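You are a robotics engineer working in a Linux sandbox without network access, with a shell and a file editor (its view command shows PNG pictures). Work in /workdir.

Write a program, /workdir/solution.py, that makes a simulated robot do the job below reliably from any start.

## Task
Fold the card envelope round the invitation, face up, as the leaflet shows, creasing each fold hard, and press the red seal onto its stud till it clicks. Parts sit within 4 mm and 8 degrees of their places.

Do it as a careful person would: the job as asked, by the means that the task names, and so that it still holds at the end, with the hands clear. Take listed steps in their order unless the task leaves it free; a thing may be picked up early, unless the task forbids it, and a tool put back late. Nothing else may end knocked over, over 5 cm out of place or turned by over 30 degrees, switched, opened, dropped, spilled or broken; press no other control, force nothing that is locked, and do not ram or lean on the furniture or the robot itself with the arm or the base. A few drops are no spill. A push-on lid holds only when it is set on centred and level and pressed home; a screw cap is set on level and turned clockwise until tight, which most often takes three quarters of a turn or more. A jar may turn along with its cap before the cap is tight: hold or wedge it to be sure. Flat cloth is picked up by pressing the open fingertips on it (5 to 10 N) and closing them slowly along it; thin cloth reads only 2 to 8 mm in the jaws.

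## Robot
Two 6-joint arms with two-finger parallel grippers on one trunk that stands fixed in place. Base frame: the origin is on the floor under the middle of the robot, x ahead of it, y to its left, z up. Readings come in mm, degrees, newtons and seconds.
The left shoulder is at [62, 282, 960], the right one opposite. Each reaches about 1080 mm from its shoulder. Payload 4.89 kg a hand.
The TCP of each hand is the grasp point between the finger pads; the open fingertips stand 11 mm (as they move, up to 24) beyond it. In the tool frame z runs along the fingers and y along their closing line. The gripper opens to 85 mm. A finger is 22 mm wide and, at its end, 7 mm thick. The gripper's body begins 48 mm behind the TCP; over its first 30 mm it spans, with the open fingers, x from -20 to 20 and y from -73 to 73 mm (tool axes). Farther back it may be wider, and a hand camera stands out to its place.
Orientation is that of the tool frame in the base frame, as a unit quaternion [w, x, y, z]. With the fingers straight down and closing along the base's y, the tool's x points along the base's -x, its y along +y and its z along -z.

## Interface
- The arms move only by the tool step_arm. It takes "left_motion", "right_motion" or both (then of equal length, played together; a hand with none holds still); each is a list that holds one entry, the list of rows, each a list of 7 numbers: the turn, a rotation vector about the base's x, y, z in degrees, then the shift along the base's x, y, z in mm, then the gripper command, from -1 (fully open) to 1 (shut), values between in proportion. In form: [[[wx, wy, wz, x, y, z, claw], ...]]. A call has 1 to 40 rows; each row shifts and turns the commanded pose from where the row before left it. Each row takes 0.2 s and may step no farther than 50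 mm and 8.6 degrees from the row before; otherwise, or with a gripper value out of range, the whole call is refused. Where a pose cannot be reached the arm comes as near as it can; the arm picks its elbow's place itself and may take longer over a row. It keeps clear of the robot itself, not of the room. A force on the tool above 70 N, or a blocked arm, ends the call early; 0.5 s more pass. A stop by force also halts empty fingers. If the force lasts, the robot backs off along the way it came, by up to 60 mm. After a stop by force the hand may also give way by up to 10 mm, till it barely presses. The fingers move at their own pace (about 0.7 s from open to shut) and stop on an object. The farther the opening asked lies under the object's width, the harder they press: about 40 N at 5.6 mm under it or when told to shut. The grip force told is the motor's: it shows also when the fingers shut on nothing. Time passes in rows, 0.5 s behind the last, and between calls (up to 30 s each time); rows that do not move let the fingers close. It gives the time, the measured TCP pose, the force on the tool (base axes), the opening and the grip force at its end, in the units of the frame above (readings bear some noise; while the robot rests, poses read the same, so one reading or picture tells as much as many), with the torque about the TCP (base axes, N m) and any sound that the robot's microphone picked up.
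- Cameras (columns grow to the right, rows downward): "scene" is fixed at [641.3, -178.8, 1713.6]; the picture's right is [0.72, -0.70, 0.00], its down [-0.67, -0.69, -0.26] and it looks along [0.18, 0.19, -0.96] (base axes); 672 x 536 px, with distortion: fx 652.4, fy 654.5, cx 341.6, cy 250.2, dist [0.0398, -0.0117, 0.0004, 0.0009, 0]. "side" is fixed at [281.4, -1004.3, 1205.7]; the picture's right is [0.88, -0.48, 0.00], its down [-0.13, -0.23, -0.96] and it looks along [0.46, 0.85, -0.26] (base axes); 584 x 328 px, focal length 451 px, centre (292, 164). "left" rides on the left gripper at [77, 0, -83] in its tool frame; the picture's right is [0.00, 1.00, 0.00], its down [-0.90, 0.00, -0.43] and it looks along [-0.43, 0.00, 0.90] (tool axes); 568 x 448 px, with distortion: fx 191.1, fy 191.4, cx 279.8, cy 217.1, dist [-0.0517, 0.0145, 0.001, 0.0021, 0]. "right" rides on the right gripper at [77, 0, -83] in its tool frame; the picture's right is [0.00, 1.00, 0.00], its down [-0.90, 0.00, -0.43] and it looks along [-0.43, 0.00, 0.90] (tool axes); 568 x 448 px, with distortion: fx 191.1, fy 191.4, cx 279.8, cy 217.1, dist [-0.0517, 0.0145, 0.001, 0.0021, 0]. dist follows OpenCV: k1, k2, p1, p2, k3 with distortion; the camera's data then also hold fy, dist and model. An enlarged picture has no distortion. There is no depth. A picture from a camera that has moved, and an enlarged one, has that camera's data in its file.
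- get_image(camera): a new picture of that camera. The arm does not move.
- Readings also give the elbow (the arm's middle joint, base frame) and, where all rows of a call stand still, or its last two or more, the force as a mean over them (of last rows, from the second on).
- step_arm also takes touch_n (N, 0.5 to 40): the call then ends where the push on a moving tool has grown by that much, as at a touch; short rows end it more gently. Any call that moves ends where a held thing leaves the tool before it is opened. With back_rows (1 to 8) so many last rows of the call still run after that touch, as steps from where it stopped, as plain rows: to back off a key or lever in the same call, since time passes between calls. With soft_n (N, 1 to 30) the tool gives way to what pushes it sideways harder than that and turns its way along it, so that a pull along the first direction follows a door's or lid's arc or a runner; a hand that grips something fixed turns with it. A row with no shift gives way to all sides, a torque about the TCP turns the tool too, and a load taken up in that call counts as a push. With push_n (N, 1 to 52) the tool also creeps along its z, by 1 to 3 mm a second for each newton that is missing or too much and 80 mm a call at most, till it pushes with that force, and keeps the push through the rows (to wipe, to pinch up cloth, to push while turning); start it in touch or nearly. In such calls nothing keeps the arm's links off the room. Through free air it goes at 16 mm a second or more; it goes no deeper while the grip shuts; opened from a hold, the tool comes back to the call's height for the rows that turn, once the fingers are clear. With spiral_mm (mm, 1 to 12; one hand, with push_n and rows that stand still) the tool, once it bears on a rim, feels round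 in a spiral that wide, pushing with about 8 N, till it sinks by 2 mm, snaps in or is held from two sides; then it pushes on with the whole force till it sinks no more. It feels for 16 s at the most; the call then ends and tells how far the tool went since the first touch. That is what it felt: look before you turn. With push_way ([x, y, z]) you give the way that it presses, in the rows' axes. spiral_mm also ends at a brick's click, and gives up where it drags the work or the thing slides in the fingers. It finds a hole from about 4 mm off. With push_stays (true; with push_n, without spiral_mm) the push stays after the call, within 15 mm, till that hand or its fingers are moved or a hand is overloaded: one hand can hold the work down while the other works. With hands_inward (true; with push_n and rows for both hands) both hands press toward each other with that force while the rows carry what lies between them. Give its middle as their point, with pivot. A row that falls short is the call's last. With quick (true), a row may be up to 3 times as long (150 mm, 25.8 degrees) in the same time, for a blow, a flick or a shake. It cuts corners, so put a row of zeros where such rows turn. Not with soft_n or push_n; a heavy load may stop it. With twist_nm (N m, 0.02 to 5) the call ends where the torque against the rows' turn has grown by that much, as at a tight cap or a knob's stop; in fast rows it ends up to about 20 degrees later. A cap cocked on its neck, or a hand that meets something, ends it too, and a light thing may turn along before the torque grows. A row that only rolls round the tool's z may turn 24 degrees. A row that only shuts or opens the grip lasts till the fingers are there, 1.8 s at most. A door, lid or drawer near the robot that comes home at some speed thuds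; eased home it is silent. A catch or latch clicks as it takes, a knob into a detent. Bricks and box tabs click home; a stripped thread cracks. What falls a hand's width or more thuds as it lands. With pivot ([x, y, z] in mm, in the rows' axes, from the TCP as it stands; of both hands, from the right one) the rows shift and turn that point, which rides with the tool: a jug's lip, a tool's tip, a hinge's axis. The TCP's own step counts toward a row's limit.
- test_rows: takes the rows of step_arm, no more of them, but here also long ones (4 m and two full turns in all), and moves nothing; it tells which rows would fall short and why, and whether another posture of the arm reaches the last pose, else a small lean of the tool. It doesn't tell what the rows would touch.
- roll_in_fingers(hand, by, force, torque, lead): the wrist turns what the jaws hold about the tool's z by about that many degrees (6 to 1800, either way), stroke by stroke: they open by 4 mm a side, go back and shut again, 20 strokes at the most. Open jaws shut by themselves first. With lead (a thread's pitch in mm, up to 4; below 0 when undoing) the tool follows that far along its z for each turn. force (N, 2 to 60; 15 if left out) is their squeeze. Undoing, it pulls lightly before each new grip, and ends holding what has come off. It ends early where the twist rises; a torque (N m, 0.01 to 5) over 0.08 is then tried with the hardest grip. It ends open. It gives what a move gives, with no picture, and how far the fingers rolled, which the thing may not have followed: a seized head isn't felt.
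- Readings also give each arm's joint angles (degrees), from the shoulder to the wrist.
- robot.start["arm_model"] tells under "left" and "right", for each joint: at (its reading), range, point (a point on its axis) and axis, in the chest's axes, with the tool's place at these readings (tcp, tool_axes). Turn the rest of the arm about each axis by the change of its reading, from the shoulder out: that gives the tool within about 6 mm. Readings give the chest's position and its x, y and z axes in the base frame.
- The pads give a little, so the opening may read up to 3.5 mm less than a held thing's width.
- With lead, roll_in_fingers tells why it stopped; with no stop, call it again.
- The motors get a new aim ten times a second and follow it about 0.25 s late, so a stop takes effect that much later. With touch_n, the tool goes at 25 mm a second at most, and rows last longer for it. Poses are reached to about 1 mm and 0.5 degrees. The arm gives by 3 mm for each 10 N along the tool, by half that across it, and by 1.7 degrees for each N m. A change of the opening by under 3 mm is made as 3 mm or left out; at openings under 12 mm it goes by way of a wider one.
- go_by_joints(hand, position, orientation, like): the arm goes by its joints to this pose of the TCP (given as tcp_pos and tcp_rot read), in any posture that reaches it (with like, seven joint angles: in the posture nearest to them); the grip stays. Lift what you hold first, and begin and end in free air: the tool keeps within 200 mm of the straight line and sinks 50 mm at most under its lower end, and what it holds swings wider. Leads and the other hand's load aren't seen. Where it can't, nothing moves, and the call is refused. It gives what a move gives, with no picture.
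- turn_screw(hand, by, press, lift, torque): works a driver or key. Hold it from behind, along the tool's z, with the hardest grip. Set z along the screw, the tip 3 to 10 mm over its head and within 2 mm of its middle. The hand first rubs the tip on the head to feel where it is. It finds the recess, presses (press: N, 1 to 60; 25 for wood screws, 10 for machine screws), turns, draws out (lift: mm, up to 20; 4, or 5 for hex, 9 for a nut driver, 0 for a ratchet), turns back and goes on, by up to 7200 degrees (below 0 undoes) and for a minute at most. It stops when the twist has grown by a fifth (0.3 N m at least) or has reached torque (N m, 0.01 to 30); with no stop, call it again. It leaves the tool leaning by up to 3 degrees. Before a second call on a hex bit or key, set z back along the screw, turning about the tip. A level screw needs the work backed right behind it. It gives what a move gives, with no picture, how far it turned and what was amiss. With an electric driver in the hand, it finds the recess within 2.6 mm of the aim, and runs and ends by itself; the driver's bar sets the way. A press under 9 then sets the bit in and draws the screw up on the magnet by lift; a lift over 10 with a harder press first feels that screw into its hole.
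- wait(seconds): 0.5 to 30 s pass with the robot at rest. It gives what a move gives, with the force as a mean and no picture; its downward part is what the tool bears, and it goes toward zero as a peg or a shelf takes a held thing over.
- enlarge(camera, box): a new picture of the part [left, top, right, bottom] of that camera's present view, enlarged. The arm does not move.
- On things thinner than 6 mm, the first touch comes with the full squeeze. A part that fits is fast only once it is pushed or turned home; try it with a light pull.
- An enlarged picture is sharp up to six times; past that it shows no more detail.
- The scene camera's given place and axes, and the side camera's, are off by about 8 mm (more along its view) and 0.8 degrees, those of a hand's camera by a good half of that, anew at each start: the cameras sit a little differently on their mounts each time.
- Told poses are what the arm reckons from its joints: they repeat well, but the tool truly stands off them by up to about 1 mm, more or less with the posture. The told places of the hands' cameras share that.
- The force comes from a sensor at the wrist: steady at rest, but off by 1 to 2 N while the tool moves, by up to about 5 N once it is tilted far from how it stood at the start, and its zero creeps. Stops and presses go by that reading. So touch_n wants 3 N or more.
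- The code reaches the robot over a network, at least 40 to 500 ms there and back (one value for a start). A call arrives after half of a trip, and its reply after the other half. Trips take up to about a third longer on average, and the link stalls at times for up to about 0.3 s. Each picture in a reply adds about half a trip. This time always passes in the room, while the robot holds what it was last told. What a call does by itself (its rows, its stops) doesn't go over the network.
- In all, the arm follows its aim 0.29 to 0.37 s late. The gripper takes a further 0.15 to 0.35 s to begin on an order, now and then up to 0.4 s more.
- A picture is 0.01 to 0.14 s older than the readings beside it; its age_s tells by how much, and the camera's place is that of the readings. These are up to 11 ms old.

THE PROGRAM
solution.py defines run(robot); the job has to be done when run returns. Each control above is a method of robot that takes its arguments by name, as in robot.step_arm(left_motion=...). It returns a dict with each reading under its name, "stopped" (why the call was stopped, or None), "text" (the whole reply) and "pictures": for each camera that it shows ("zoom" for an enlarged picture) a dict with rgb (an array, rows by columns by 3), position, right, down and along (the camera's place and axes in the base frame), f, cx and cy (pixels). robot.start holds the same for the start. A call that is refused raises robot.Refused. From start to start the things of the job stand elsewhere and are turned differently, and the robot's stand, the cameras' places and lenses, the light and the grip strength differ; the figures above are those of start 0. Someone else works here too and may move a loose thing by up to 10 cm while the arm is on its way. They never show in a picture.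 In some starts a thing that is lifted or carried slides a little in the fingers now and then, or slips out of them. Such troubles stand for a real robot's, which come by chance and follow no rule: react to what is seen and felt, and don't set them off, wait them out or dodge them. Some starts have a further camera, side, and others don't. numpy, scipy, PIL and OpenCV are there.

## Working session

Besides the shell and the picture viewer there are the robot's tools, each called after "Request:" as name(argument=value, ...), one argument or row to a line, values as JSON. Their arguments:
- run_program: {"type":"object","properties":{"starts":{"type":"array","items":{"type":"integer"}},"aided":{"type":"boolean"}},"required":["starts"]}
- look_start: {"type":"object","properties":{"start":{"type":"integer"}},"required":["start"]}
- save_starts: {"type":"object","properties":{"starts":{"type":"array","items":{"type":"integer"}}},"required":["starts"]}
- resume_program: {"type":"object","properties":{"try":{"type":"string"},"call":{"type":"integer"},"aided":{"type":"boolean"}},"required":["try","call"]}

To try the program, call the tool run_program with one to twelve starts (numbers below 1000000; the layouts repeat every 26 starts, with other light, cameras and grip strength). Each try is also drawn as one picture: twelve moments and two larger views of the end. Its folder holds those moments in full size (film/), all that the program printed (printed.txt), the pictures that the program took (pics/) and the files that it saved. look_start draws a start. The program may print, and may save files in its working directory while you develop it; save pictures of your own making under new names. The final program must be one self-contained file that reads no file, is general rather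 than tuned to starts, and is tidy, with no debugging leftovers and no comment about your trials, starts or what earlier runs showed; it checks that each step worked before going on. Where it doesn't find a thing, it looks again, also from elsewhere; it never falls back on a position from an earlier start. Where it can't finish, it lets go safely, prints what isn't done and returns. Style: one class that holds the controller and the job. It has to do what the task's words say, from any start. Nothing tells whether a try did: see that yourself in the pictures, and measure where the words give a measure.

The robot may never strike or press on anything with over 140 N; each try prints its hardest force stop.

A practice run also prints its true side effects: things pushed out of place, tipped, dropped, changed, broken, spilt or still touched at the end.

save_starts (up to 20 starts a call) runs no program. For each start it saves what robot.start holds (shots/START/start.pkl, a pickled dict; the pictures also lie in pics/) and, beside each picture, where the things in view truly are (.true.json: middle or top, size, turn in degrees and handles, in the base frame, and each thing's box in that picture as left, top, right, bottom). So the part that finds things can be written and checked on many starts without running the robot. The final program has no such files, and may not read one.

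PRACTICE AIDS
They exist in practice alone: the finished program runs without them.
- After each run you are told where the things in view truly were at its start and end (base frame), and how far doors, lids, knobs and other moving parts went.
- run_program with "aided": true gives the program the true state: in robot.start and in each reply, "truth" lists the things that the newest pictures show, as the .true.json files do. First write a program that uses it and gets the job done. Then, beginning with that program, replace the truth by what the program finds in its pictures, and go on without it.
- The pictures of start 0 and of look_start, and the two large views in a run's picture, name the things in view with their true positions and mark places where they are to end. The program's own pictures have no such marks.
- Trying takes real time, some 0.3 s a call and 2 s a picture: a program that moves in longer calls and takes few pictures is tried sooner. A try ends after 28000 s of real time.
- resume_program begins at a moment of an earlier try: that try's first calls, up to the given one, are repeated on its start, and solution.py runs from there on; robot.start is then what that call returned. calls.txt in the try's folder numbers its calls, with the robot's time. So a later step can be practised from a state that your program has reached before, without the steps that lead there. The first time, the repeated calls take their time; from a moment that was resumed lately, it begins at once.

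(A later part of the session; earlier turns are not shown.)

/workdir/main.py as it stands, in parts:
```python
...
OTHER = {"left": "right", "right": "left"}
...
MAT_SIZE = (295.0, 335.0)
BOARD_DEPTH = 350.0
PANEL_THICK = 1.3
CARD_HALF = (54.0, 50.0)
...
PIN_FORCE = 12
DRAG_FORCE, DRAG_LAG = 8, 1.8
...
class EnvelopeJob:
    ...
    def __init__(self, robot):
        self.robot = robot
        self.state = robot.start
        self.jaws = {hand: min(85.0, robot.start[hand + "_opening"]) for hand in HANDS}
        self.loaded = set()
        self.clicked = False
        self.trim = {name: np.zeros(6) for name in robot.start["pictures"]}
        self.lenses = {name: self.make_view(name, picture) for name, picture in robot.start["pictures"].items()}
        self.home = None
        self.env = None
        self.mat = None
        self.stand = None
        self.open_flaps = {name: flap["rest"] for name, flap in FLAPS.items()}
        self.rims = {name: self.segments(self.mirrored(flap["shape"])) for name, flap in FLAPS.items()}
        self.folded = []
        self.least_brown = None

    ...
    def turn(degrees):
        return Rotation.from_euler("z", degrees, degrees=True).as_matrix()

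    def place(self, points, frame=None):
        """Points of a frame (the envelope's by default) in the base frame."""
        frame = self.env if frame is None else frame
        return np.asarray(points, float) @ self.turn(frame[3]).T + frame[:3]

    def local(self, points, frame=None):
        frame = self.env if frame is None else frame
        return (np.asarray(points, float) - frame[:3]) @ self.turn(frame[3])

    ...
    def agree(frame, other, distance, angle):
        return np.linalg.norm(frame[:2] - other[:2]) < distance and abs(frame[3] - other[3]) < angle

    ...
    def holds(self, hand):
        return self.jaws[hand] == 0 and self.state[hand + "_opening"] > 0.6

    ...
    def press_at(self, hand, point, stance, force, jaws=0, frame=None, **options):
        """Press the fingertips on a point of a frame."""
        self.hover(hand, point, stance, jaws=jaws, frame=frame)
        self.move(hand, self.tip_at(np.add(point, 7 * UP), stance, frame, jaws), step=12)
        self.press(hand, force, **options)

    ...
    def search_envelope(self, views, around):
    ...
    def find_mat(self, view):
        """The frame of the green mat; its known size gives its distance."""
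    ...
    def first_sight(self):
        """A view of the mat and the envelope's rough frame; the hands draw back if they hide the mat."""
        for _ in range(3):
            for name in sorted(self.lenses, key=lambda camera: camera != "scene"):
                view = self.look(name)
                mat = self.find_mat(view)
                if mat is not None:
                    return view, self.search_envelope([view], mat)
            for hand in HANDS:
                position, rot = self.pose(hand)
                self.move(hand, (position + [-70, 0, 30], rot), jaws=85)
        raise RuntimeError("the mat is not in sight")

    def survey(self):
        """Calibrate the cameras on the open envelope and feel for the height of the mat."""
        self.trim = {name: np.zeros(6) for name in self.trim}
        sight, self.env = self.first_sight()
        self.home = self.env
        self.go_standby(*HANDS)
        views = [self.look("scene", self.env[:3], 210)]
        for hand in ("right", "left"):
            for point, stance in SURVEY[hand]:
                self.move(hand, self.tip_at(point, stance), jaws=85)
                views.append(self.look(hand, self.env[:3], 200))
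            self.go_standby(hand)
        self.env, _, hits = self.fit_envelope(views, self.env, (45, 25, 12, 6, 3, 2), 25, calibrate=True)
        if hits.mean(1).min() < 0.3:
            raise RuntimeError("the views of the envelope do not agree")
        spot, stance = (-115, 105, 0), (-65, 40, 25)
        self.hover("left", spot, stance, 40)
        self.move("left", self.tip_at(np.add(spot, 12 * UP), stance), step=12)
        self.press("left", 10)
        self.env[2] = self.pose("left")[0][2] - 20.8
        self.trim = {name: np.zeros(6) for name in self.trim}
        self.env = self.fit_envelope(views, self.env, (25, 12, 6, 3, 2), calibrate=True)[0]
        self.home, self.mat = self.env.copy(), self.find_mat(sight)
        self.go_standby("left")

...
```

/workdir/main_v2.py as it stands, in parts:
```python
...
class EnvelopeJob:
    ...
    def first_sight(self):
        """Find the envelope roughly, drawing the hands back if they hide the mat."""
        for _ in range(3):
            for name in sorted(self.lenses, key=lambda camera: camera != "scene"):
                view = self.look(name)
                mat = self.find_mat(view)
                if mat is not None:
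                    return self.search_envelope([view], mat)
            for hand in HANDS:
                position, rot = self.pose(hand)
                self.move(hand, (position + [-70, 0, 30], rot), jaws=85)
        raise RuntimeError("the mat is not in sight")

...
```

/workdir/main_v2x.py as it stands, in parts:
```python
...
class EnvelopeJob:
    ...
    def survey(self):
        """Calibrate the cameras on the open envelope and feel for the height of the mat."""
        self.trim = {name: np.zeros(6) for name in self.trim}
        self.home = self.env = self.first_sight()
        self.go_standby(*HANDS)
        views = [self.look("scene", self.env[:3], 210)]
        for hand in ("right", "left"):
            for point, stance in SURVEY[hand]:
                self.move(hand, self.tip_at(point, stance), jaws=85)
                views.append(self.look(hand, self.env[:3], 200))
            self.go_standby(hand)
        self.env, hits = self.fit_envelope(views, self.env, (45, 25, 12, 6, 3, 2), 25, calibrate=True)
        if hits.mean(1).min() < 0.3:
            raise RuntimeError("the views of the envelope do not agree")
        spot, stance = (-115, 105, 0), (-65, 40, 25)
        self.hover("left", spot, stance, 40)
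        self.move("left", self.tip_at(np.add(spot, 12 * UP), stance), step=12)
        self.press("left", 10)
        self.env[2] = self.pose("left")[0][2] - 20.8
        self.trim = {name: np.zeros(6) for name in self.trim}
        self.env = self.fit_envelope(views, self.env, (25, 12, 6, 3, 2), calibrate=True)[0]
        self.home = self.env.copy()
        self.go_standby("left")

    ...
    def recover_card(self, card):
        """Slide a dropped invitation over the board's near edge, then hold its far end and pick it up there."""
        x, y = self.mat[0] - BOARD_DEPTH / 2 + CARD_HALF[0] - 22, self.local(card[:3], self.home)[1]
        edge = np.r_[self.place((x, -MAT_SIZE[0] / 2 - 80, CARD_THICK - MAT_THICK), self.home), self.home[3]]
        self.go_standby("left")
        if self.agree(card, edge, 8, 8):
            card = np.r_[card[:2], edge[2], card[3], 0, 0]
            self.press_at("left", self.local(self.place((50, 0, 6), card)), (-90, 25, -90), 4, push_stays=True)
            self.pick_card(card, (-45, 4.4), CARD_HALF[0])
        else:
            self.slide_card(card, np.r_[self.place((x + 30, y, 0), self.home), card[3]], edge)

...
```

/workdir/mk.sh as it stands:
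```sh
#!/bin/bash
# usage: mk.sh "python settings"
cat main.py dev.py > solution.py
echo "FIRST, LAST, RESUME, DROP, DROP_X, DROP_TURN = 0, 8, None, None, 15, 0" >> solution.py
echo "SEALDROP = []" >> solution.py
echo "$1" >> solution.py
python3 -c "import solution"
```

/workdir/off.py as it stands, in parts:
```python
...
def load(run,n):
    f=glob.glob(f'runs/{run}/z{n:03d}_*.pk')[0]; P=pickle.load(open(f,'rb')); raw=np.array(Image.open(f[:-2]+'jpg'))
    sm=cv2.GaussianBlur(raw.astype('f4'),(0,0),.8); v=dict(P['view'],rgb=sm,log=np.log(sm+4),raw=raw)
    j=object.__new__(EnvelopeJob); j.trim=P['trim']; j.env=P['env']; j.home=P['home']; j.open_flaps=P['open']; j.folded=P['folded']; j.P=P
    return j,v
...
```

```bash
cd /workdir && sed -n 520,715p main.py
```

```text
            if moved < 20:
                return views
        raise RuntimeError("the envelope does not lie still")

    # ---------------------------------------------------------------- the invitation

    def card_outline(self, frame, tilt=(0, 0)):
        x, y = CARD_HALF
        rim = self.segments([(x, -y, 0), (x, y, 0), (-x, y, 0), (-x, -y, 0), (x, -y, 0)])
        return self.place(rim @ Rotation.from_rotvec([*tilt, 0], degrees=True).as_matrix().T, frame)

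    def fit_card(self, views, guess, spans=(8, 4, 2)):
        """The frame of the invitation's face followed by its two tilts, and the share of its edge found."""
        card, hits = self.fit(views, "card", lambda v, eye: self.card_outline(v[:4], v[4:]), guess,
                              [20, 20, 10, 10, 10, 10], spans)
        return card, hits.any(0).mean() * hits.mean()

    def find_card(self):
        """The invitation wherever it lies: on its stand, on the envelope or dropped between them."""
        self.env, self.open_flaps, _ = self.fit_envelope(self.inspect(), self.env, (10, 5, 2), flap_spread=8)
        rim, middle = self.card_outline(np.zeros(4))[:, 0], self.place((-30, -130, 0), self.home)
        views = [self.look(name, middle, 290) for name in ("scene", "left", "right")]
        guesses = [self.search(views, "card", rim, np.r_[middle + height * UP, self.home[3]], 220, range(-45, 46, 5))
                   for height in (2, STAND_HEIGHT / 2, STAND_HEIGHT)]
        card, _ = max((self.fit_card(views, np.r_[guess, 0, 0], (24, 12, 6, 3)) for guess in guesses),
                      key=lambda result: result[1])
        if self.local(card[:3])[1] < -60:
            self.move("right", self.tip_at((-65, 50, 100), (0, 30, 90), np.r_[card[:3], self.home[3]]), jaws=24)
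        card, found = self.fit_card([self.look(name, card[:3], 100) for name in ("scene", "left", "right")], card)
        if found < 0.25:
            raise RuntimeError("the invitation is not in sight")
        return card

    def take_card(self, card, depth, height):
        """Raise the invitation's near edge on the lower finger to the slope of the jaws, and shut them."""
        stance = (0, 65, 90)
        self.move("right", self.tip_at((depth, 0, height), stance, card, 24), step=5)
        self.grip("right", 0)
        self.move("right", self.tip_at((depth, 0, self.env[2] + 95 - card[2]), stance, card), step=10)
        if not self.holds("right"):
            raise RuntimeError("the jaws missed the invitation")

    def pick_card(self, card):
        """Take the invitation where it overhangs its stand."""
        stance = (0, 57, 90)
        before = self.tip_at((-85, 0, -3), stance, card, 24)
        self.move("right", self.tip_at((-110, 0, 90), stance, card, 24), before, jaws=24)
        for inward in (-68, -35):
            self.move("right", self.tip_at((inward, 0, -3), stance, card, 24), step=8, touch_n=8)
            now, found = self.fit_card([self.look(name, card[:3], 100) for name in ("scene", "right", "left")], card)
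            if found < 0.2 or not self.agree(now, card, 4, 4):
                self.move("right", before, step=8)
                raise RuntimeError("the invitation has moved")
        self.take_card(card, -31, 30.6)

    def held_card(self, guess):
        """The invitation's middle and turn in the plane of the right jaws, from the TCP."""
        position, rot = self.pose("right")
        axes = np.array([rot[:, 2], -rot[:, 0], -rot[:, 1]])
        views = [self.look(name, position + guess[0] * axes[0], 110) for name in ("left", "scene")]

        def shape(values, eye):
            return position + self.card_outline([*values[:2], CARD_THICK / 2, values[2]]) @ axes

        values, hits = self.fit(views, "card", shape, guess, [15, 15, 15], (20, 10, 5, 2))
        if hits.any(0).mean() < 0.5:
            raise RuntimeError("the invitation is not in the hand")
        return values

    def card_at(self, held, far_edge, slope):
        """The TCP pose that holds the invitation with its far edge at a point, dipping by a slope."""
        rot = self.orient((0, 90 - slope, 90))
        axes = np.array([rot[:, 2], -rot[:, 0], -rot[:, 1]])
        middle = self.place(far_edge) - CARD_HALF[0] * axes[0]
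        axes = self.turn(held[2]) @ axes
        return middle - held[:2] @ axes[:2], np.array([-axes[1], -axes[2], axes[0]]).T

    def lay_card(self):
        """Set the far edge on the panel and let the near edge slide down the lower finger."""
        far, slope = CARD_HALF[0] - 5, 28
        held = np.array([CARD_HALF[0] + 7, 0, 0])
        for height in (45, 14, 3.5):
            for _ in range(3):
                self.move("right", self.card_at(held, (far, 0, height), slope), step=20 if height > 40 else 8)
                before, held = held, self.held_card(held)
                if self.track("left", "scene")[1] + np.linalg.norm(held - before) < 2:
                    break
        self.grip("right", 24)
        poses, overlap = [], self.reach(0) + CARD_HALF[0] + 1 - held[0]
        for share in np.linspace(0, 1, 9)[1:]:
            dip, steep = np.radians(22 - 13.5 * share), np.radians(slope + 30 * share)
            edge = np.array([far, 0, 2]) + 2 * CARD_HALF[0] * np.array([-np.cos(dip), 0, np.sin(dip)])
            finger, across = np.array([[np.cos(steep), 0, -np.sin(steep)], [np.sin(steep), 0, np.cos(steep)]])
            tip = edge + overlap * (1 - 0.2 * share) * finger + 12 * across
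            poses.append(self.tip_at(tip, (0, 90 - np.degrees(steep), 90), jaws=24))
        self.move("right", *poses)
        stance = (0, 60 - slope, 90)
        self.move("right", *(self.tip_at(tip + away, stance, jaws=24) for away in ((-12, 0, 4), (-26, 0, 22))), step=3)

    def slide_card(self, card, *goals):
        """Drag the invitation through frames while the other hand pins the panel's free margin."""
        spot = self.local(card[:3]) + 8 * UP
        hand, side = ("right", 1) if spot[1] < 0 else ("left", -1)
        stance = (0, 20, 0) if spot[1] < -105 else (side * 75, 45, -side * 105)
        self.press_at(OTHER[hand], (0, side * 53.5, PANEL_THICK), (-side * 85, 22, side * 5), PIN_FORCE,
                      push_stays=True)
        self.press_at(hand, spot + self.turn(stance[0]) @ [10, 0, 0], stance, DRAG_FORCE, jaws=45)
        for frame, goal in zip((card, *goals), goals):
            self.drag(hand, frame, goal)
        self.go_standby(hand, OTHER[hand])

    def recover_card(self, card):
        """Bring a dropped invitation a step nearer to the board's near edge, or scoop it up there."""
        x, y = CARD_HALF[0] - BOARD_DEPTH / 2 - 16, self.local(card[:3], self.mat)[1]
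        edge = np.r_[self.place((x, -MAT_SIZE[0] / 2 - 80, 0), self.mat), self.mat[3]]
        if np.linalg.norm(card[4:]) > 12:
            sweep = [self.tip_at((far, 0, z), (0, 20, 0), np.r_[card[:3], self.mat[3]])
                     for far, z in ((90, 60), (90, -6), (-60, -6))]
            self.move("right", *sweep, step=12, jaws=0)
        elif not self.agree(card, edge, 10, 15):
            self.slide_card(card, np.r_[self.place((x + 30, y, 0), self.mat), card[3]], edge)
        else:
            self.press_at("right", (-50, 0, 3), (0, 45, 90), DRAG_FORCE, jaws=24, frame=card)
            self.drag("right", card, np.r_[self.place((9, 0, 0), card), card[3]])
            self.loaded.discard("right")
            self.take_card(card, -22, 41)

    def insert_card(self):
        for _ in range(6):
            if self.holds("right"):
                self.lay_card()
            card = self.find_card()
            x, y, z = self.local(card[:3])
            if self.agree(card, self.env, 2.2, 4):
                view = self.inspect()[0]
                self.least_brown = (self.brownness(view, (42, 0)) + self.brownness(view, (85, 0))) / 2
                return
            self.go_standby("left")
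            if abs(x) < 75 and abs(y) < 105:
                self.slide_card(card, self.env)
            elif z < STAND_HEIGHT - 3 or np.linalg.norm(card[4:]) > 6:
                self.recover_card(card)
            elif self.stand is None or self.agree(card, self.stand, 5, 8):
                self.stand = card if self.stand is None else self.stand
                self.pick_card(card)
            else:
                self.slide_card(card, self.stand)
        raise RuntimeError("the invitation does not lie in the middle of the panel")

    # ---------------------------------------------------------------- the flaps

    def fold_path(self, name):
        """TCP poses in which the lower finger just touches the back of the flap as it turns over."""
        flap, fold = FLAPS[name], FOLDS[name]
        rot, keys, shape = self.orient(fold["stance"]), np.array(fold["keys"], float), np.array(flap["shape"])
        lower = -np.sign(rot[2, 1])
        finger = np.array([(x, lower * y, -back) for back in range(45) for x in np.linspace(-11, 11, 12)
                           for y in (0, min(7, 4 + 0.75 * back))]) @ rot.T
        from_tcp = rot @ [0, lower * fold["jaws"] / 2, self.reach(fold["jaws"]) + 0.7]
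        outward, along, _ = self.turn(self.env[3] + flap["azimuth"]).T
        hinge = self.env[:3] + flap["hinge"] * outward + flap["height"] * UP
        poses = []
        for angle in np.linspace(keys[0, 0], keys[-1, 0], 20):
            out, aside = (np.interp(angle, keys[:, 0], keys[:, k]) for k in (1, 2))
            cos, sin = np.cos(np.radians(angle)), np.sin(np.radians(angle))
            radial, face = cos * outward + sin * UP, cos * UP - sin * outward
            half_width = np.interp(out + finger @ radial, *shape.T, right=0)
            behind = finger[np.abs(aside + finger @ along) < half_width]
            tip = hinge + out * radial + aside * along - (flap["height"] + (behind @ face).max()) * face
            tip[2] = max(tip[2], self.env[2] + 2 - finger[:, 2].min())
            poses.append((tip - from_tcp, rot))
        return poses

    def fold(self, name):
        flap, fold = FLAPS[name], FOLDS[name]
        hand, helper = fold["hand"], OTHER[fold["hand"]]
        back = self.turn(self.env[3] + fold["stance"][0]) @ [-24, 0, 0]
        self.go_standby("left")
        start, rot = self.fold_path(name)[0]
        self.move(hand, (start + back + 110 * UP, rot), (start + back + 50 * UP, rot), jaws=fold["jaws"])
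        self.hover(helper, fold["pin"], fold["pin_stance"], 70)
        self.hover(helper, fold["pin"], fold["pin_stance"])
        if self.track(hand, helper, "scene")[1] > 10:
            raise RuntimeError("the envelope has moved")
        self.press_at(helper, fold["pin"], fold["pin_stance"], PIN_FORCE, push_stays=True)
        if self.track(hand, helper, "scene")[1] > 6:
            raise RuntimeError("the envelope has moved")

        path = self.fold_path(name)
        self.move(hand, (path[0][0] + back, rot), step=12)
        self.open_flaps.pop(name, None)
        self.move(hand, *path, step=8)
        self.grip(hand, 0)
        position = self.pose(hand)[0]
        position[2] = self.tip_at((0, 0, 12), fold["stance"])[0][2]
        self.move(hand, (position, rot), step=8)
```

```bash
cd /workdir && cp main.py main_v4a.py && python3 - <<'EOF'
import re
s = open('main.py').read()
def rep(a, b):
    global s
    assert s.count(a) == 1, (a, s.count(a))
    s = s.replace(a, b)
rep("BOARD_DEPTH = 350.0\n", "BOARD_EDGE = (-193.0, -227.0)\n")
rep("        self.mat = None\n", "")
rep('''"""A view of the mat and the envelope's rough frame; the hands draw back if they hide the mat."""''',
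    '''"""The envelope's rough frame; the hands draw back if they hide the mat."""''')
rep("return view, self.search_envelope([view], mat)", "return self.search_envelope([view], mat)")
rep("""        sight, self.env = self.first_sight()
        self.home = self.env
""", """        self.home = self.env = self.first_sight()
""")
rep("self.home, self.mat = self.env.copy(), self.find_mat(sight)", "self.home = self.env.copy()")
rep("""        self.press_at(OTHER[hand], (0, side * 53.5, PANEL_THICK), (-side * 85, 22, side * 5), PIN_FORCE,
                      push_stays=True)
        self.press_at(hand, spot + self.turn(stance[0]) @ [10, 0, 0], stance, DRAG_FORCE, jaws=45)
""", """        self.press_at(OTHER[hand], (0, side * 52.5, PANEL_THICK), (-side * 85, 22, side * 5), 2 * PIN_FORCE,
                      push_stays=True)
        self.press_at(hand, spot + self.turn(stance[0]) @ [10, 0, 0], stance, DRAG_FORCE, jaws=70)
""")
rep("""        x, y = CARD_HALF[0] - BOARD_DEPTH / 2 - 16, self.local(card[:3], self.mat)[1]
        edge = np.r_[self.place((x, -MAT_SIZE[0] / 2 - 80, 0), self.mat), self.mat[3]]
""", """        x, y = BOARD_EDGE[0] + CARD_HALF[0] - 16, self.local(card[:3], self.home)[1]
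        edge = np.r_[self.place((x, BOARD_EDGE[1], 0), self.home), self.home[3]]
""")
rep("np.r_[card[:3], self.mat[3]])", "np.r_[card[:3], self.home[3]])")
rep("self.place((x + 30, y, 0), self.mat)", "self.place((x + 30, y, 0), self.home)")
rep("""        for _ in range(6):
            if self.holds("right"):""", """        for round_ in range(6):
            if self.holds("right"):""")
rep("self.agree(card, self.env, 2.2, 4):", "self.agree(card, self.env, 2.2 + 0.2 * round_, 4 + 0.5 * round_):")
open('main.py', 'w').write(s)
EOF
grep -n "self.mat\|BOARD_\|DRAG_LAG" main.py
ls shots | head -40; python3 - <<'EOF'
import json,glob,numpy as np
for d in sorted(glob.glob('/workdir/shots/*'), key=lambda x:int(x.split('/')[-1]))[:26]:
    f=glob.glob(d+'/pics/*scene*.true.json')
    if not f: continue
    t=json.load(open(f[0]))
    th=t if isinstance(t,list) else t.get('things')
    T={x['name']:x for x in th}
    if d.endswith('/0'): print([(k,v.get('size')) for k,v in T.items()])
    e=T.get('card envelope')
    out=[]
    for n,x in T.items():
        if 'mat' in n or 'board' in n or 'block' in n or 'invit' in n or 'seal' in n:
            a=np.radians(e['yaw']+90); d3=np.array(x['centre'])-e['centre']
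            out.append((n[:8], np.round([np.cos(a)*d3[0]+np.sin(a)*d3[1], -np.sin(a)*d3[0]+np.cos(a)*d3[1]]).tolist(), round(x['yaw']-e['yaw'],1)))
    print(d.split('/')[-1], out)
EOF
```

```text
20:BOARD_EDGE = (-193.0, -227.0)
56:DRAG_FORCE, DRAG_LAG = 8, 1.8
248:        shift *= 1 + DRAG_LAG / max(np.linalg.norm(shift), 1)
631:        x, y = BOARD_EDGE[0] + CARD_HALF[0] - 16, self.local(card[:3], self.home)[1]
632:        edge = np.r_[self.place((x, BOARD_EDGE[1], 0), self.home), self.home[3]]
0
1
10
11
12
13
14
15
16
17
18
19
2
20
21
22
23
24
25
3
4
5
6
7
8
9
[('card envelope', [118.0, 126.0, 1.0]), ('thick invitation', [100.0, 108.0, 2.0]), ('red seal', [33.0, 33.0, 11.0]), ('card envelope left flap', None), ('card envelope long flap', None), ('envelope board', [700.0, 350.0, 48.0]), ('card envelope right flap', None), ('card envelope top flap', None)]
0 [('thick in', [3.0, -245.0], 0.0), ('red seal', [-20.0, 189.0], 69.0), ('envelope', [-18.0, -1.0], 0.0)]
1 [('thick in', [1.0, -245.0], 0.0), ('red seal', [-45.0, 308.0], 39.0)]
2 [('thick in', [2.0, -245.0], 0.0), ('red seal', [-31.0, 264.0], 166.0)]
3 [('thick in', [0.0, -245.0], 0.0), ('red seal', [-2.0, 305.0], 198.0), ('envelope', [-18.0, -0.0], 0.0)]
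4 [('thick in', [0.0, -245.0], 0.0), ('red seal', [-11.0, 283.0], 214.0), ('envelope', [-18.0, 1.0], 0.0)]
5 [('thick in', [4.0, -245.0], 0.0), ('red seal', [-63.0, 272.0], -36.0), ('envelope', [-18.0, 0.0], 0.0)]
6 [('thick in', [3.0, -245.0], 0.0), ('red seal', [-11.0, 311.0], 238.0), ('envelope', [-18.0, 0.0], 0.0)]
7 [('thick in', [2.0, -245.0], 0.0), ('red seal', [-54.0, 234.0], 253.0), ('envelope', [-18.0, 0.0], 0.0)]
8 [('thick in', [4.0, -245.0], 0.0), ('red seal', [-42.0, 254.0], 71.0)]
9 [('thick in', [2.0, -245.0], 0.0), ('red seal', [-21.0, 190.0], 148.0), ('envelope', [-18.0, -1.0], 0.0)]
10 [('thick in', [2.0, -245.0], 0.0), ('red seal', [23.0, 206.0], 261.0), ('envelope', [-18.0, 0.0], 0.0)]
11 [('thick in', [3.0, -245.0], 0.0), ('red seal', [-36.0, 315.0], 118.0), ('envelope', [-18.0, 0.0], 0.0)]
12 [('thick in', [1.0, -245.0], 0.0), ('red seal', [8.0, 316.0], 81.0), ('envelope', [-18.0, -1.0], 0.0)]
13 [('thick in', [2.0, -245.0], 0.0), ('red seal', [18.0, 265.0], 69.0), ('envelope', [-18.0, 0.0], 0.0)]
14 [('thick in', [2.0, -245.0], 0.0), ('red seal', [-17.0, 201.0], 230.0)]
15 [('thick in', [0.0, -245.0], 0.0), ('red seal', [18.0, 291.0], 245.0), ('envelope', [-18.0, 0.0], 0.0)]
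16 [('thick in', [2.0, -245.0], 0.0), ('red seal', [-5.0, 282.0], -12.0), ('envelope', [-18.0, -1.0], 0.0)]
17 [('thick in', [3.0, -245.0], 0.0), ('red seal', [-33.0, 188.0], -12.0), ('envelope', [-18.0, 0.0], 0.0)]
18 [('thick in', [0.0, -245.0], 0.0), ('red seal', [-71.0, 267.0], 54.0), ('envelope', [-18.0, 1.0], 0.0)]
19 [('thick in', [4.0, -245.0], 0.0), ('red seal', [-10.0, 207.0], 10.0)]
20 [('thick in', [-1.0, -245.0], 0.0), ('red seal', [-26.0, 219.0], -54.0), ('envelope', [-18.0, 1.0], 0.0)]
21 [('thick in', [2.0, -245.0], 0.0), ('red seal', [-73.0, 273.0], 2.0), ('envelope', [-18.0, -0.0], 0.0)]
22 [('thick in', [3.0, -245.0], 0.0), ('red seal', [-78.0, 254.0], 38.0), ('envelope', [-18.0, -1.0], 0.0)]
23 [('thick in', [1.0, -245.0], 0.0), ('red seal', [-25.0, 193.0], 106.0), ('envelope', [-18.0, 0.0], 0.0)]
24 [('thick in', [2.0, -246.0], 0.0), ('red seal', [-37.0, 274.0], 123.0), ('envelope', [-18.0, -1.0], 0.0)]
25 [('thick in', [0.0, -245.0], 0.0), ('red seal', [-48.0, 302.0], -55.0), ('envelope', [-18.0, 0.0], 0.0)]
```

```bash
cd /workdir && sed -i 's/DRAG_FORCE, DRAG_LAG = 8, 1.8/DRAG_FORCE, DRAG_LAG = 8, 2.2/' main.py && ./mk.sh "DROP=[-215,-185,-150,-120,-70,-10]; DROP_X=-8; DROP_TURN=18; LAST=2" && tail -3 solution.py
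```

```text
FIRST, LAST, RESUME, DROP, DROP_X, DROP_TURN = 0, 8, None, None, 15, 0
SEALDROP = []
DROP=[-215,-185,-150,-120,-70,-10]; DROP_X=-8; DROP_TURN=18; LAST=2
```

Request:
run_program(
  starts=[5,1,8,3,16,24],
  aided=true,
)

```text
start 5: the program ran to its end; ended at 380 s after 215 calls; force stops 0; side effects: none; picture: runs/035_start5/film.png
truly, at the start (base frame, mm): card envelope middle [819.0, 46.0, 751.0], turned -90.0 degrees; thick invitation middle [823.0, -199.0, 789.0], turned -90.0 degrees; red seal middle [756.0, 318.0, 753.0], turned -126.0 degrees; card envelope left flap middle [819.0, 129.0, 759.0], turned to 19.9 degrees (shut 180.0, open 0.0); card envelope long flap middle [714.0, 46.0, 761.0], turned to 13.6 degrees (shut 180.0, open 0.0); envelope board middle [801.0, 46.0, 764.0], turned -90.0 degrees; card envelope right flap middle [820.0, -36.0, 759.0], turned to 19.9 degrees (shut 180.0, open 0.0); card envelope top flap middle [920.0, 46.0, 761.0], turned to 14.6 degrees (shut 180.0, open 0.0)
truly, at the end (base frame, mm): card envelope middle [822.0, 47.0, 751.0], turned -90.0 degrees; thick invitation middle [825.0, 46.0, 752.0], turned -91.0 degrees; red seal middle [757.0, 318.0, 753.0], turned -126.0 degrees; card envelope left flap middle [822.0, 129.0, 759.0], turned to 19.8 degrees (shut 180.0, open 0.0); card envelope top flap middle [923.0, 47.0, 761.0], turned to 14.6 degrees (shut 180.0, open 0.0); envelope board middle [802.0, 46.0, 764.0], turned -90.0 degrees; card envelope right flap middle [822.0, -36.0, 759.0], turned to 19.9 degrees (shut 180.0, open 0.0); card envelope long flap middle [717.0, 47.0, 761.0], turned to 13.5 degrees (shut 180.0, open 0.0); envelope leaflet middle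 [1109.0, -31.0, 873.0], turned -93.0 degrees; yellow t-shirt middle [979.0, -474.0, 772.0], its own corners (two of the hem, then the upper outer ends) [[974.0, -394.0, 741.0], [983.0, -466.0, 741.0], [881.0, -523.0, 741.0], [1056.0, -419.0, 741.0]], the middle of its top edge [957.0, -557.0, 745.0], 20% lying open
truly, parts that move: card envelope left flap turns from 180 (shut) to 0 (open) degrees: 19.9 at the start, 14.1 to 20.9 on the way, 19.8 at the end; card envelope long flap turns from 180 (shut) to 0 (open) degrees: 13.6 at the start, 13.5 to 13.6 on the way, 13.5 at the end; card envelope right flap turns from 180 (shut) to 0 (open) degrees: 19.9 at the start, 19.9 to 19.9 on the way, 19.9 at the end; card envelope top flap turns from 180 (shut) to 0 (open) degrees: 14.6 at the start, 14.6 to 14.6 on the way, 14.6 at the end
lay the invitation in: the invitation is not in the hand
lay the invitation in: the right hand was stopped: stopped in row 1 (right hand): the held thing left the tool; the commanded pose is now the measured one
The envelope is folded and sealed.

start 1: the program ran to its end; ended at 237 s after 140 calls; force stops 0; side effects: none; picture: runs/035_start1/film.png
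truly, at the start (base frame, mm): card envelope middle [814.0, 42.0, 751.0], turned -90.0 degrees; thick invitation middle [815.0, -203.0, 789.0], turned -90.0 degrees; red seal middle [769.0, 350.0, 753.0], turned -51.0 degrees; card envelope left flap middle [814.0, 124.0, 759.0], turned to 19.9 degrees (shut 180.0, open 0.0); card envelope long flap middle [708.0, 42.0, 761.0], turned to 13.6 degrees (shut 180.0, open 0.0)
truly, at the end (base frame, mm): card envelope middle [813.0, 43.0, 751.0], turned -90.0 degrees; thick invitation middle [813.0, 42.0, 752.0], turned -90.0 degrees; red seal middle [770.0, 350.0, 753.0], turned -51.0 degrees; card envelope left flap middle [814.0, 125.0, 759.0], turned to 18.9 degrees (shut 180.0, open 0.0); card envelope top flap middle [914.0, 42.0, 761.0], turned to 14.5 degrees (shut 180.0, open 0.0); envelope board middle [796.0, 42.0, 764.0], turned -90.0 degrees; card envelope right flap middle [813.0, -41.0, 754.0], turned to 6.2 degrees (shut 180.0, open 0.0); card envelope long flap middle [708.0, 43.0, 761.0], turned to 13.5 degrees (shut 180.0, open 0.0); envelope leaflet middle [1120.0, -9.0, 873.0], turned -94.0 degrees; yellow t-shirt middle [979.0, -474.0, 772.0], its own corners (two of the hem, then the upper outer ends) [[974.0, -394.0, 741.0], [983.0, -466.0, 741.0], [881.0, -523.0, 741.0], [1056.0, -419.0, 741.0]], the middle of its top edge [957.0, -557.0, 745.0], 20% lying open
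truly, parts that move: card envelope left flap turns from 180 (shut) to 0 (open) degrees: 19.9 at the start, 18.9 to 19.9 on the way, 18.9 at the end; card envelope long flap turns from 180 (shut) to 0 (open) degrees: 13.6 at the start, 13.3 to 13.6 on the way, 13.5 at the end; card envelope top flap turns from 180 (shut) to 0 (open) degrees: 14.6 at the start, 14.5 to 14.6 on the way, 14.5 at the end; card envelope right flap turns from 180 (shut) to 0 (open) degrees: 19.9 at the start, -0.2 to 19.9 on the way, 6.2 at the end
lay the invitation in: the invitation is not in the hand
The envelope is folded and sealed.

start 8: the program ran to its end; ended at 219 s after 142 calls; force stops 0; side effects: none; picture: runs/035_start8/film.png
truly, at the start (base frame, mm): card envelope middle [817.0, 74.0, 751.0], turned -90.0 degrees; thick invitation middle [821.0, -171.0, 789.0], turned -90.0 degrees; red seal middle [775.0, 328.0, 753.0], turned -19.0 degrees; card envelope left flap middle [816.0, 156.0, 759.0], turned to 19.9 degrees (shut 180.0, open 0.0); card envelope long flap middle [712.0, 73.0, 761.0], turned to 13.6 degrees (shut 180.0, open 0.0)
truly, at the end (base frame, mm): card envelope middle [818.0, 74.0, 751.0], turned -90.0 degrees; thick invitation middle [821.0, 75.0, 752.0], turned -90.0 degrees; red seal middle [776.0, 328.0, 753.0], turned -19.0 degrees; card envelope left flap middle [818.0, 157.0, 759.0], turned to 18.6 degrees (shut 180.0, open 0.0); card envelope top flap middle [918.0, 73.0, 761.0], turned to 14.5 degrees (shut 180.0, open 0.0); envelope board middle [800.0, 73.0, 764.0], turned -89.0 degrees; card envelope right flap middle [818.0, -10.0, 754.0], turned to 6.1 degrees (shut 180.0, open 0.0); card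 envelope long flap middle [712.0, 74.0, 761.0], turned to 13.3 degrees (shut 180.0, open 0.0); envelope leaflet middle [1115.0, 81.0, 873.0], turned -84.0 degrees; yellow t-shirt middle [979.0, -473.0, 772.0], its own corners (two of the hem, then the upper outer ends) [[975.0, -394.0, 741.0], [983.0, -466.0, 741.0], [881.0, -522.0, 741.0], [1056.0, -418.0, 741.0]], the middle of its top edge [957.0, -557.0, 745.0], 20% lying open
truly, parts that move: card envelope left flap turns from 180 (shut) to 0 (open) degrees: 19.9 at the start, 18.6 to 19.9 on the way, 18.6 at the end; card envelope long flap turns from 180 (shut) to 0 (open) degrees: 13.6 at the start, 13.1 to 13.6 on the way, 13.3 at the end; card envelope top flap turns from 180 (shut) to 0 (open) degrees: 14.6 at the start, 14.4 to 14.6 on the way, 14.5 at the end; card envelope right flap turns from 180 (shut) to 0 (open) degrees: 19.9 at the start, -0.2 to 19.9 on the way, 6.1 at the end
lay the invitation in: the invitation is not in the hand
The envelope is folded and sealed.

start 3: the program ran to its end; ended at 317 s after 167 calls; force stops 0; side effects: none; picture: runs/035_start3/film.png
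truly, at the start (base frame, mm): card envelope middle [855.0, 80.0, 751.0], turned -91.0 degrees; thick invitation middle [851.0, -165.0, 789.0], turned -91.0 degrees; red seal middle [858.0, 385.0, 753.0], turned 107.0 degrees; card envelope long flap middle [750.0, 82.0, 761.0], turned to 13.6 degrees (shut 180.0, open 0.0); card envelope right flap middle [853.0, -3.0, 759.0], turned to 19.9 degrees (shut 180.0, open 0.0); card envelope left flap middle [857.0, 162.0, 759.0], turned to 19.9 degrees (shut 180.0, open 0.0); envelope board middle [837.0, 80.0, 764.0], turned -91.0 degrees
truly, at the end (base frame, mm): card envelope middle [861.0, 82.0, 751.0], turned -89.0 degrees; thick invitation middle [862.0, 83.0, 752.0], turned -89.0 degrees; red seal middle [859.0, 385.0, 753.0], turned 107.0 degrees; card envelope left flap middle [860.0, 165.0, 760.0], turned to 20.4 degrees (shut 180.0, open 0.0); card envelope top flap middle [962.0, 83.0, 761.0], turned to 14.4 degrees (shut 180.0, open 0.0); envelope board middle [838.0, 80.0, 764.0], turned -91.0 degrees; card envelope right flap middle [862.0, -1.0, 754.0], turned to 6.0 degrees (shut 180.0, open 0.0); card envelope long flap middle [756.0, 81.0, 762.0], turned to 14.6 degrees (shut 180.0, open 0.0); envelope leaflet middle [1193.0, 14.0, 873.0], turned -90.0 degrees; yellow t-shirt middle [1029.0, -424.0, 772.0], its own corners (two of the hem, then the upper outer ends) [[1024.0, -344.0, 741.0], [1033.0, -416.0, 741.0], [931.0, -473.0, 741.0], [1106.0, -369.0, 741.0]], the middle of its top edge [1007.0, -507.0, 745.0], 20% lying open
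truly, parts that move: card envelope long flap turns from 180 (shut) to 0 (open) degrees: 13.6 at the start, 13.2 to 15.1 on the way, 14.6 at the end; card envelope right flap turns from 180 (shut) to 0 (open) degrees: 19.9 at the start, -0.1 to 19.9 on the way, 6 at the end; card envelope left flap turns from 180 (shut) to 0 (open) degrees: 19.9 at the start, 9.6 to 20.4 on the way, 20.4 at the end; card envelope top flap turns from 180 (shut) to 0 (open) degrees: 14.6 at the start, 14.4 to 14.6 on the way, 14.4 at the end
lay the invitation in: the invitation is not in the hand
The envelope is folded and sealed.

start 16: the program ran to its end; ended at 296 s after 182 calls; force stops 0; side effects: none; picture: runs/035_start16/film.png
truly, at the start (base frame, mm): card envelope middle [858.0, 66.0, 751.0], turned -92.0 degrees; thick invitation middle [851.0, -179.0, 789.0], turned -92.0 degrees; red seal middle [863.0, 348.0, 753.0], turned -104.0 degrees; card envelope long flap middle [752.0, 70.0, 761.0], turned to 13.6 degrees (shut 180.0, open 0.0); card envelope right flap middle [855.0, -17.0, 759.0], turned to 19.9 degrees (shut 180.0, open 0.0); envelope board middle [840.0, 66.0, 764.0], turned -92.0 degrees
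truly, at the end (base frame, mm): card envelope middle [860.0, 66.0, 751.0], turned -93.0 degrees; thick invitation middle [860.0, 64.0, 752.0], turned -87.0 degrees; red seal middle [864.0, 348.0, 753.0], turned -104.0 degrees; card envelope left flap middle [864.0, 148.0, 759.0], turned to 19.2 degrees (shut 180.0, open 0.0); card envelope top flap middle [961.0, 61.0, 761.0], turned to 14.6 degrees (shut 180.0, open 0.0); envelope board middle [841.0, 66.0, 764.0], turned -92.0 degrees; card envelope right flap middle [856.0, -17.0, 754.0], turned to 6.2 degrees (shut 180.0, open 0.0); card envelope long flap middle [754.0, 71.0, 758.0], turned to 9.1 degrees (shut 180.0, open 0.0); envelope leaflet middle [1149.0, -40.0, 873.0], turned -89.0 degrees; yellow t-shirt middle [1029.0, -474.0, 772.0], its own corners (two of the hem, then the upper outer ends) [[1024.0, -394.0, 741.0], [1033.0, -466.0, 741.0], [931.0, -523.0, 741.0], [1106.0, -419.0, 741.0]], the middle of its top edge [1007.0, -557.0, 745.0], 20% lying open
truly, parts that move: card envelope long flap turns from 180 (shut) to 0 (open) degrees: 13.6 at the start, 3.6 to 13.6 on the way, 9.1 at the end; card envelope right flap turns from 180 (shut) to 0 (open) degrees: 19.9 at the start, -0 to 19.9 on the way, 6.2 at the end; card envelope left flap turns from 180 (shut) to 0 (open) degrees: 19.9 at the start, 14.8 to 20.4 on the way, 19.2 at the end; card envelope top flap turns from 180 (shut) to 0 (open) degrees: 14.6 at the start, 14.6 to 14.6 on the way, 14.6 at the end
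lay the invitation in: the invitation is not in the hand
lay the invitation in: the right hand was stopped: stopped in row 16 (right hand): the held thing left the tool; the commanded pose is now the measured one
The envelope is folded and sealed.

start 24: the program ran to its end; ended at 852 s after 473 calls; force stops 0; side effects: none; picture: runs/035_start24/film.png
truly, at the start (base frame, mm): card envelope middle [815.0, 80.0, 751.0], turned -86.0 degrees; thick invitation middle [834.0, -165.0, 789.0], turned -86.0 degrees; red seal middle [759.0, 351.0, 753.0], turned 37.0 degrees; card envelope left flap middle [809.0, 162.0, 759.0], turned to 19.9 degrees (shut 180.0, open 0.0); card envelope long flap middle [709.0, 72.0, 761.0], turned to 13.6 degrees (shut 180.0, open 0.0); envelope board middle [797.0, 78.0, 764.0], turned -86.0 degrees
truly, at the end (base frame, mm): card envelope middle [836.0, 81.0, 751.0], turned -87.0 degrees; thick invitation middle [838.0, 82.0, 752.0], turned -80.0 degrees; red seal middle [762.0, 352.0, 753.0], turned 37.0 degrees; card envelope left flap middle [831.0, 164.0, 755.0], turned to 9.8 degrees (shut 180.0, open 0.0); card envelope long flap middle [730.0, 75.0, 761.0], turned to 13.4 degrees (shut 180.0, open 0.0); envelope board middle [799.0, 79.0, 764.0], turned -86.0 degrees; card envelope right flap middle [840.0, -2.0, 757.0], turned to 14.3 degrees (shut 180.0, open 0.0); card envelope top flap middle [936.0, 86.0, 761.0], turned to 14.8 degrees (shut 180.0, open 0.0); yellow t-shirt middle [979.0, -474.0, 772.0], its own corners (two of the hem, then the upper outer ends) [[974.0, -394.0, 741.0], [983.0, -466.0, 741.0], [881.0, -523.0, 741.0], [1056.0, -419.0, 741.0]], the middle of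 its top edge [957.0, -557.0, 745.0], 20% lying open
truly, parts that move: card envelope left flap turns from 180 (shut) to 0 (open) degrees: 19.9 at the start, 0 to 19.9 on the way, 9.8 at the end; card envelope long flap turns from 180 (shut) to 0 (open) degrees: 13.6 at the start, 13.4 to 13.6 on the way, 13.4 at the end; card envelope top flap turns from 180 (shut) to 0 (open) degrees: 14.6 at the start, 14.6 to 15 on the way, 14.8 at the end; card envelope right flap turns from 180 (shut) to 0 (open) degrees: 19.9 at the start, 3.8 to 19.9 on the way, 14.3 at the end
lay the invitation in: the invitation is not in the hand
lay the invitation in: the invitation does not lie in the middle of the panel
lay the invitation in: the invitation does not lie in the middle of the panel
lay the invitation in: the invitation does not lie in the middle of the panel
Not done: lay the invitation in
```

```bash
cd /workdir && for s in 24 16 3; do echo == $s; grep -E "card offset|push|!!!!|lies" runs/035_start$s/log.txt | cut -c1-210 | head -50; done
```

```text
== 24
[21] left push 10 tcp [-121.5  118.5   19.4] F [-1.6 -1.1 13.2]
[34] card offset [   1.8 -245.4   39.1   -0.1   -0.2   -0.2] true [   2.3 -246.2   38.5] 0.0 tilt 0 le20 lo14 ri20 to15
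[53] lies [13.7 -4.4  2.5] 7.885382901778548 tilt 0 le17 lo13 ri20 to15
[61] !!!! the invitation is not in the hand
[73] card offset [ 2.6 -3.   3.4  9.3 -0.1 -0. ] true [ 3.9 -3.6  2.5] 9.0 tilt 0 le17 lo13 ri20 to15
[77] left push 24 tcp [ 0.4 61.9 23.4] F [-4.2 -0.5 22.8]
[80] right push 8 tcp [ 2.5 -3.5 22.5] F [-3.5 -0.3  2.4]
[81] right push 8 tcp [ 2.8 -3.5 22. ] F [-5.   0.1  7.3]
[82] right push 8 tcp [-0.5 -0.5 21.8] F [-3.1 -1.   8.5]
[96] card offset [ 0.9 -2.1  3.2  8.3  0.  -0.1] true [ 1.4 -2.6  1.5] 8.0 tilt 0 le19 lo13 ri10 to15
[100] left push 24 tcp [-0.7 61.2 23.3] F [-7.1  0.6 23.7]
[103] right push 8 tcp [ 1.5 -2.8 22.5] F [-3.5 -1.3  2.8]
[104] right push 8 tcp [ 1.1 -2.9 22.1] F [-5.5 -0.1  7.5]
[105] right push 8 tcp [-0.4  0.  21.9] F [-4.7 -3.6  7.7]
[119] card offset [ 0.6 -1.4  3.2  8.   0.  -0.1] true [ 1.8 -1.6  1.5] 8.0 tilt 0 le20 lo13 ri10 to15
[123] left push 24 tcp [-0.3 61.7 23.3] F [-6.8  0.3 23.4]
[126] right push 8 tcp [ 0.  -2.3 22.4] F [-3.4 -0.2  2.3]
[127] right push 8 tcp [ 0.  -2.4 22.1] F [-2.7  0.   7.6]
[128] right push 8 tcp [-1.   0.2 22. ] F [-2.  -3.4  7.3]
[142] card offset [ 0.6 -1.   3.2  7.7  0.  -0.1] true [ 1.7 -1.7  1.5] 8.0 tilt 0 le17 lo13 ri10 to15
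[146] left push 24 tcp [-0.7 62.5 23.4] F [-6.3  0.6 23. ]
[149] right push 8 tcp [ 0.3 -2.1 22.3] F [-3.4 -0.1  3. ]
[150] right push 8 tcp [ 0.3 -2.2 22.1] F [-2.9  0.3  8.1]
[151] right push 8 tcp [-1.6  0.3 21.9] F [-1.7 -1.4  6.8]
[165] card offset [ 0.5 -0.8  3.2  7.6  0.  -0.1] true [ 1.6 -1.7  1.5] 8.0 tilt 0 le7 lo13 ri10 to15
[169] left push 24 tcp [-1.  62.  23.4] F [-6.6  0.5 23.5]
[172] right push 8 tcp [ 0.3 -1.4 22.3] F [-3.   0.   3.4]
[173] right push 8 tcp [ 0.3 -1.5 22.1] F [-2.3  0.2  7.1]
[174] right push 8 tcp [-0.8  0.2 22.1] F [-3.6 -1.5  8. ]
[188] card offset [ 0.4 -0.6  3.2  7.4  0.  -0.1] true [ 1.  -1.   1.5] 7.0 tilt 0 le10 lo13 ri10 to15
[192] left push 24 tcp [-0.3 62.  23.4] F [-6.7  1.2 23.8]
[195] right push 8 tcp [ 0.7 -1.6 22.3] F [-3.8  0.5  4. ]
[196] right push 8 tcp [ 0.6 -1.6 22.1] F [-3.   0.6  8.7]
[197] right push 8 tcp [-0.6 -0.2 22.3] F [-1.5 -0.9  7.3]
[201] !!!! the invitation does not lie in the middle of the panel
[213] card offset [-0.2 -0.8  3.3  7.2  0.  -0.1] true [ 1.1 -1.2  1.5] 7.0 tilt 0 le11 lo13 ri10 to15
[217] left push 24 tcp [ 0.  61.1 23.3] F [-6.6  0.6 24.2]
[220] right push 8 tcp [ 0.  -1.4 22.3] F [-4.8  0.3  4.2]
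[221] right push 8 tcp [ 0.2 -1.4 22. ] F [-5.4  0.3  7.7]
[222] right push 8 tcp [ 0.6  0.2 22.1] F [-4.2 -1.4  7.4]
[236] card offset [ 0.1 -0.4  3.5  7.   0.  -0.1] true [ 0.8 -1.3  1.5] 7.0 tilt 0 le10 lo13 ri10 to15
[240] left push 24 tcp [-0.7 61.9 23.5] F [-5.7  0.3 24. ]
[243] right push 8 tcp [ 0.  -0.9 22.4] F [-3.7 -0.3  2.6]
[244] right push 8 tcp [-0.2 -0.8 22.1] F [-2.6 -0.2  7.5]
[245] right push 8 tcp [-0.1 -0.8 22. ] F [-5.  -2.6  7.3]
[259] card offset [ 0.3  0.1  3.3  6.8  0.  -0.1] true [ 1.  -0.5  1.5] 7.0 tilt 0 le10 lo13 ri10 to15
[263] right push 24 tcp [ -0.3 -61.3  24.1] F [-8.  -2.1 23. ]
[266] left push 8 tcp [-0.   0.3 21.2] F [1.6 0.2 9.3]
[267] left push 8 tcp [-0.4  0.1 21.2] F [ 3.7 -2.5  7.5]
[281] card offset [ 0.5  0.1  3.3  6.7  0.  -0.1] true [ 1.4 -0.3  1.5] 7.0 tilt 0 le10 lo13 ri14 to15
== 16
[21] left push 10 tcp [-120.6  118.7   21.8] F [-2.4  0.4 12.7]
[34] card offset [   2.  -245.5   39.    -0.    -0.4   -0.3] true [   2.1 -245.1   38.8] 0.0 tilt 0 le20 lo14 ri20 to15
[53] lies [ -7.8 -55.4   4.8] 23.06098440989119 tilt 2 le20 lo12 ri4 to15
[56] !!!! the invitation is not in the hand
[68] card offset [ -8.2 -55.2   5.5  23.   -1.    1.2] true [ -7.8 -55.4   4.8] 23.0 tilt 2 le20 lo12 ri4 to15
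[72] left push 24 tcp [-0.  61.8 23.3] F [-6.6  0.4 23.8]
[75] right push 8 tcp [ -9.2 -55.8  22.6] F [-3.4 -0.9 10.6]
[76] !!!! the right hand was stopped: stopped in row 16 (right hand): the held thing left the tool; the commanded pose is now the measured one
[90] card offset [ -2.6 -27.8   3.5  11.5  -0.1   0.1] true [ -2.1 -27.3   2.8] 11.0 tilt 0 le20 lo8 ri2 to15
[94] left push 24 tcp [-0.5 61.4 23.4] F [-7.8  0.5 24.2]
[97] right push 8 tcp [ -2.1 -28.   21.7] F [-0.8  1.1  8.9]
[98] right push 8 tcp [ 1.2  0.1 21.5] F [-1.  -1.6  6.4]
[112] card offset [ 0.5 -6.1  3.1  6.8  0.1 -0. ] true [ 0.5 -6.2  2.8] 6.0 tilt 0 le20 lo8 ri6 to15
[116] left push 24 tcp [-0.5 62.2 23.5] F [-5.5  1.7 24. ]
[119] right push 8 tcp [ 0.6 -6.8 21.9] F [-1.5  1.6  8.5]
[120] right push 8 tcp [-0.2  0.3 21.6] F [-2.  -2.9  8.4]
[134] card offset [ 0.3 -3.8  3.1  6.1  0.1 -0.1] true [ 0.  -4.   1.8] 6.0 tilt 0 le20 lo8 ri6 to15
[138] left push 24 tcp [-0.6 61.2 23.3] F [-7.4  0.2 24.9]
[141] right push 8 tcp [ 0.7 -4.2 21.7] F [-1.6  0.4  9.3]
[142] right push 8 tcp [-0.3  1.2 21.5] F [-0.7 -2.3  7.9]
[156] card offset [ 0.1 -2.7  3.1  5.7  0.1 -0.1] true [ 0.6 -3.   1.8] 5.0 tilt 0 le20 lo9 ri6 to15
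[160] left push 24 tcp [-1.2 61.6 23.2] F [-6.6 -0.1 22.7]
[163] right push 8 tcp [-0.  -2.6 21.5] F [-1.4  1.4  8.4]
[164] right push 8 tcp [-0.   1.1 21.6] F [-2.9 -2.1  7.6]
[178] card offset [ 0.  -1.9  3.   5.5  0.1 -0.1] true [-0.  -2.   1.8] 6.0 tilt 0 le19 lo9 ri6 to15
== 3
[21] left push 10 tcp [-121.6  118.3   22.8] F [-3.9  0.2 11.9]
[34] card offset [   1.7 -245.4   39.2   -0.1   -0.3   -0.3] true [   1.2 -245.7   37.6] 0.0 tilt 0 le20 lo14 ri20 to15
[53] lies [  -5.9 -105.8    0.6] 20.24972392031872 tilt 1 le20 lo13 ri0 to14
[56] !!!! the invitation is not in the hand
[69] card offset [ -15.  -107.3    2.8   17.2    0.7   -0.8] true [ -15.5 -107.6    0.6] 18.0 tilt 1 le20 lo13 ri0 to14
[73] left push 24 tcp [-0.4 62.2 23.4] F [-7.3  1.  22.9]
[76] right push 8 tcp [  -9.9 -106.8   24.1] F [0.6 0.6 1.9]
[77] right push 8 tcp [ -10.  -106.7   20.4] F [-1.2 -0.5  7.7]
[79] right push 8 tcp [-128.7  -98.8   19.6] F [ 3.8 -0.3  7.4]
[81] right push 8 tcp [-164.9 -223.6   16.3] F [1.3 3.4 7.9]
[96] card offset [-140.8 -227.    -1.1  -15.6   -0.2   -0.1] true [-140.8 -226.7   -2.4] -16.0 tilt 0 le17 lo15 ri6 to14
[100] left push 24 tcp [-0.4 61.8 23.5] F [-6.4  1.2 23. ]
[103] right push 8 tcp [-136.3 -227.6   20.4] F [0.7 0.5 1.3]
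[104] right push 8 tcp [-135.9 -227.3   16.6] F [-1.2 -0.2  8. ]
[105] right push 8 tcp [-131.9 -227.    16.6] F [-1.1 -0.3  7.8]
[106] right push 8 tcp [-163.7 -221.2   16.4] F [ 3.7 -1.4  7.5]
[121] card offset [-169.4 -221.9   -0.8   -3.3   -0.2   -0.3] true [-169.8 -222.4   -2.4] -3.0 tilt 0 le20 lo15 ri6 to14
[125] right push 8 tcp [-235.3 -217.7   19.5] F [2.3 0.8 3.2]
[126] right push 8 tcp [-236.  -217.9   17.1] F [0.  0.2 6.8]
[127] right push 8 tcp [-224.9 -218.5   17.9] F [-1.7 -0.3  8.3]
[163] card offset [ 0.7  0.2  3.1 -0.2  0.1 -0.1] true [ 0.8 -0.3  0.6] 0.0 tilt 0 le20 lo15 ri6 to14
```

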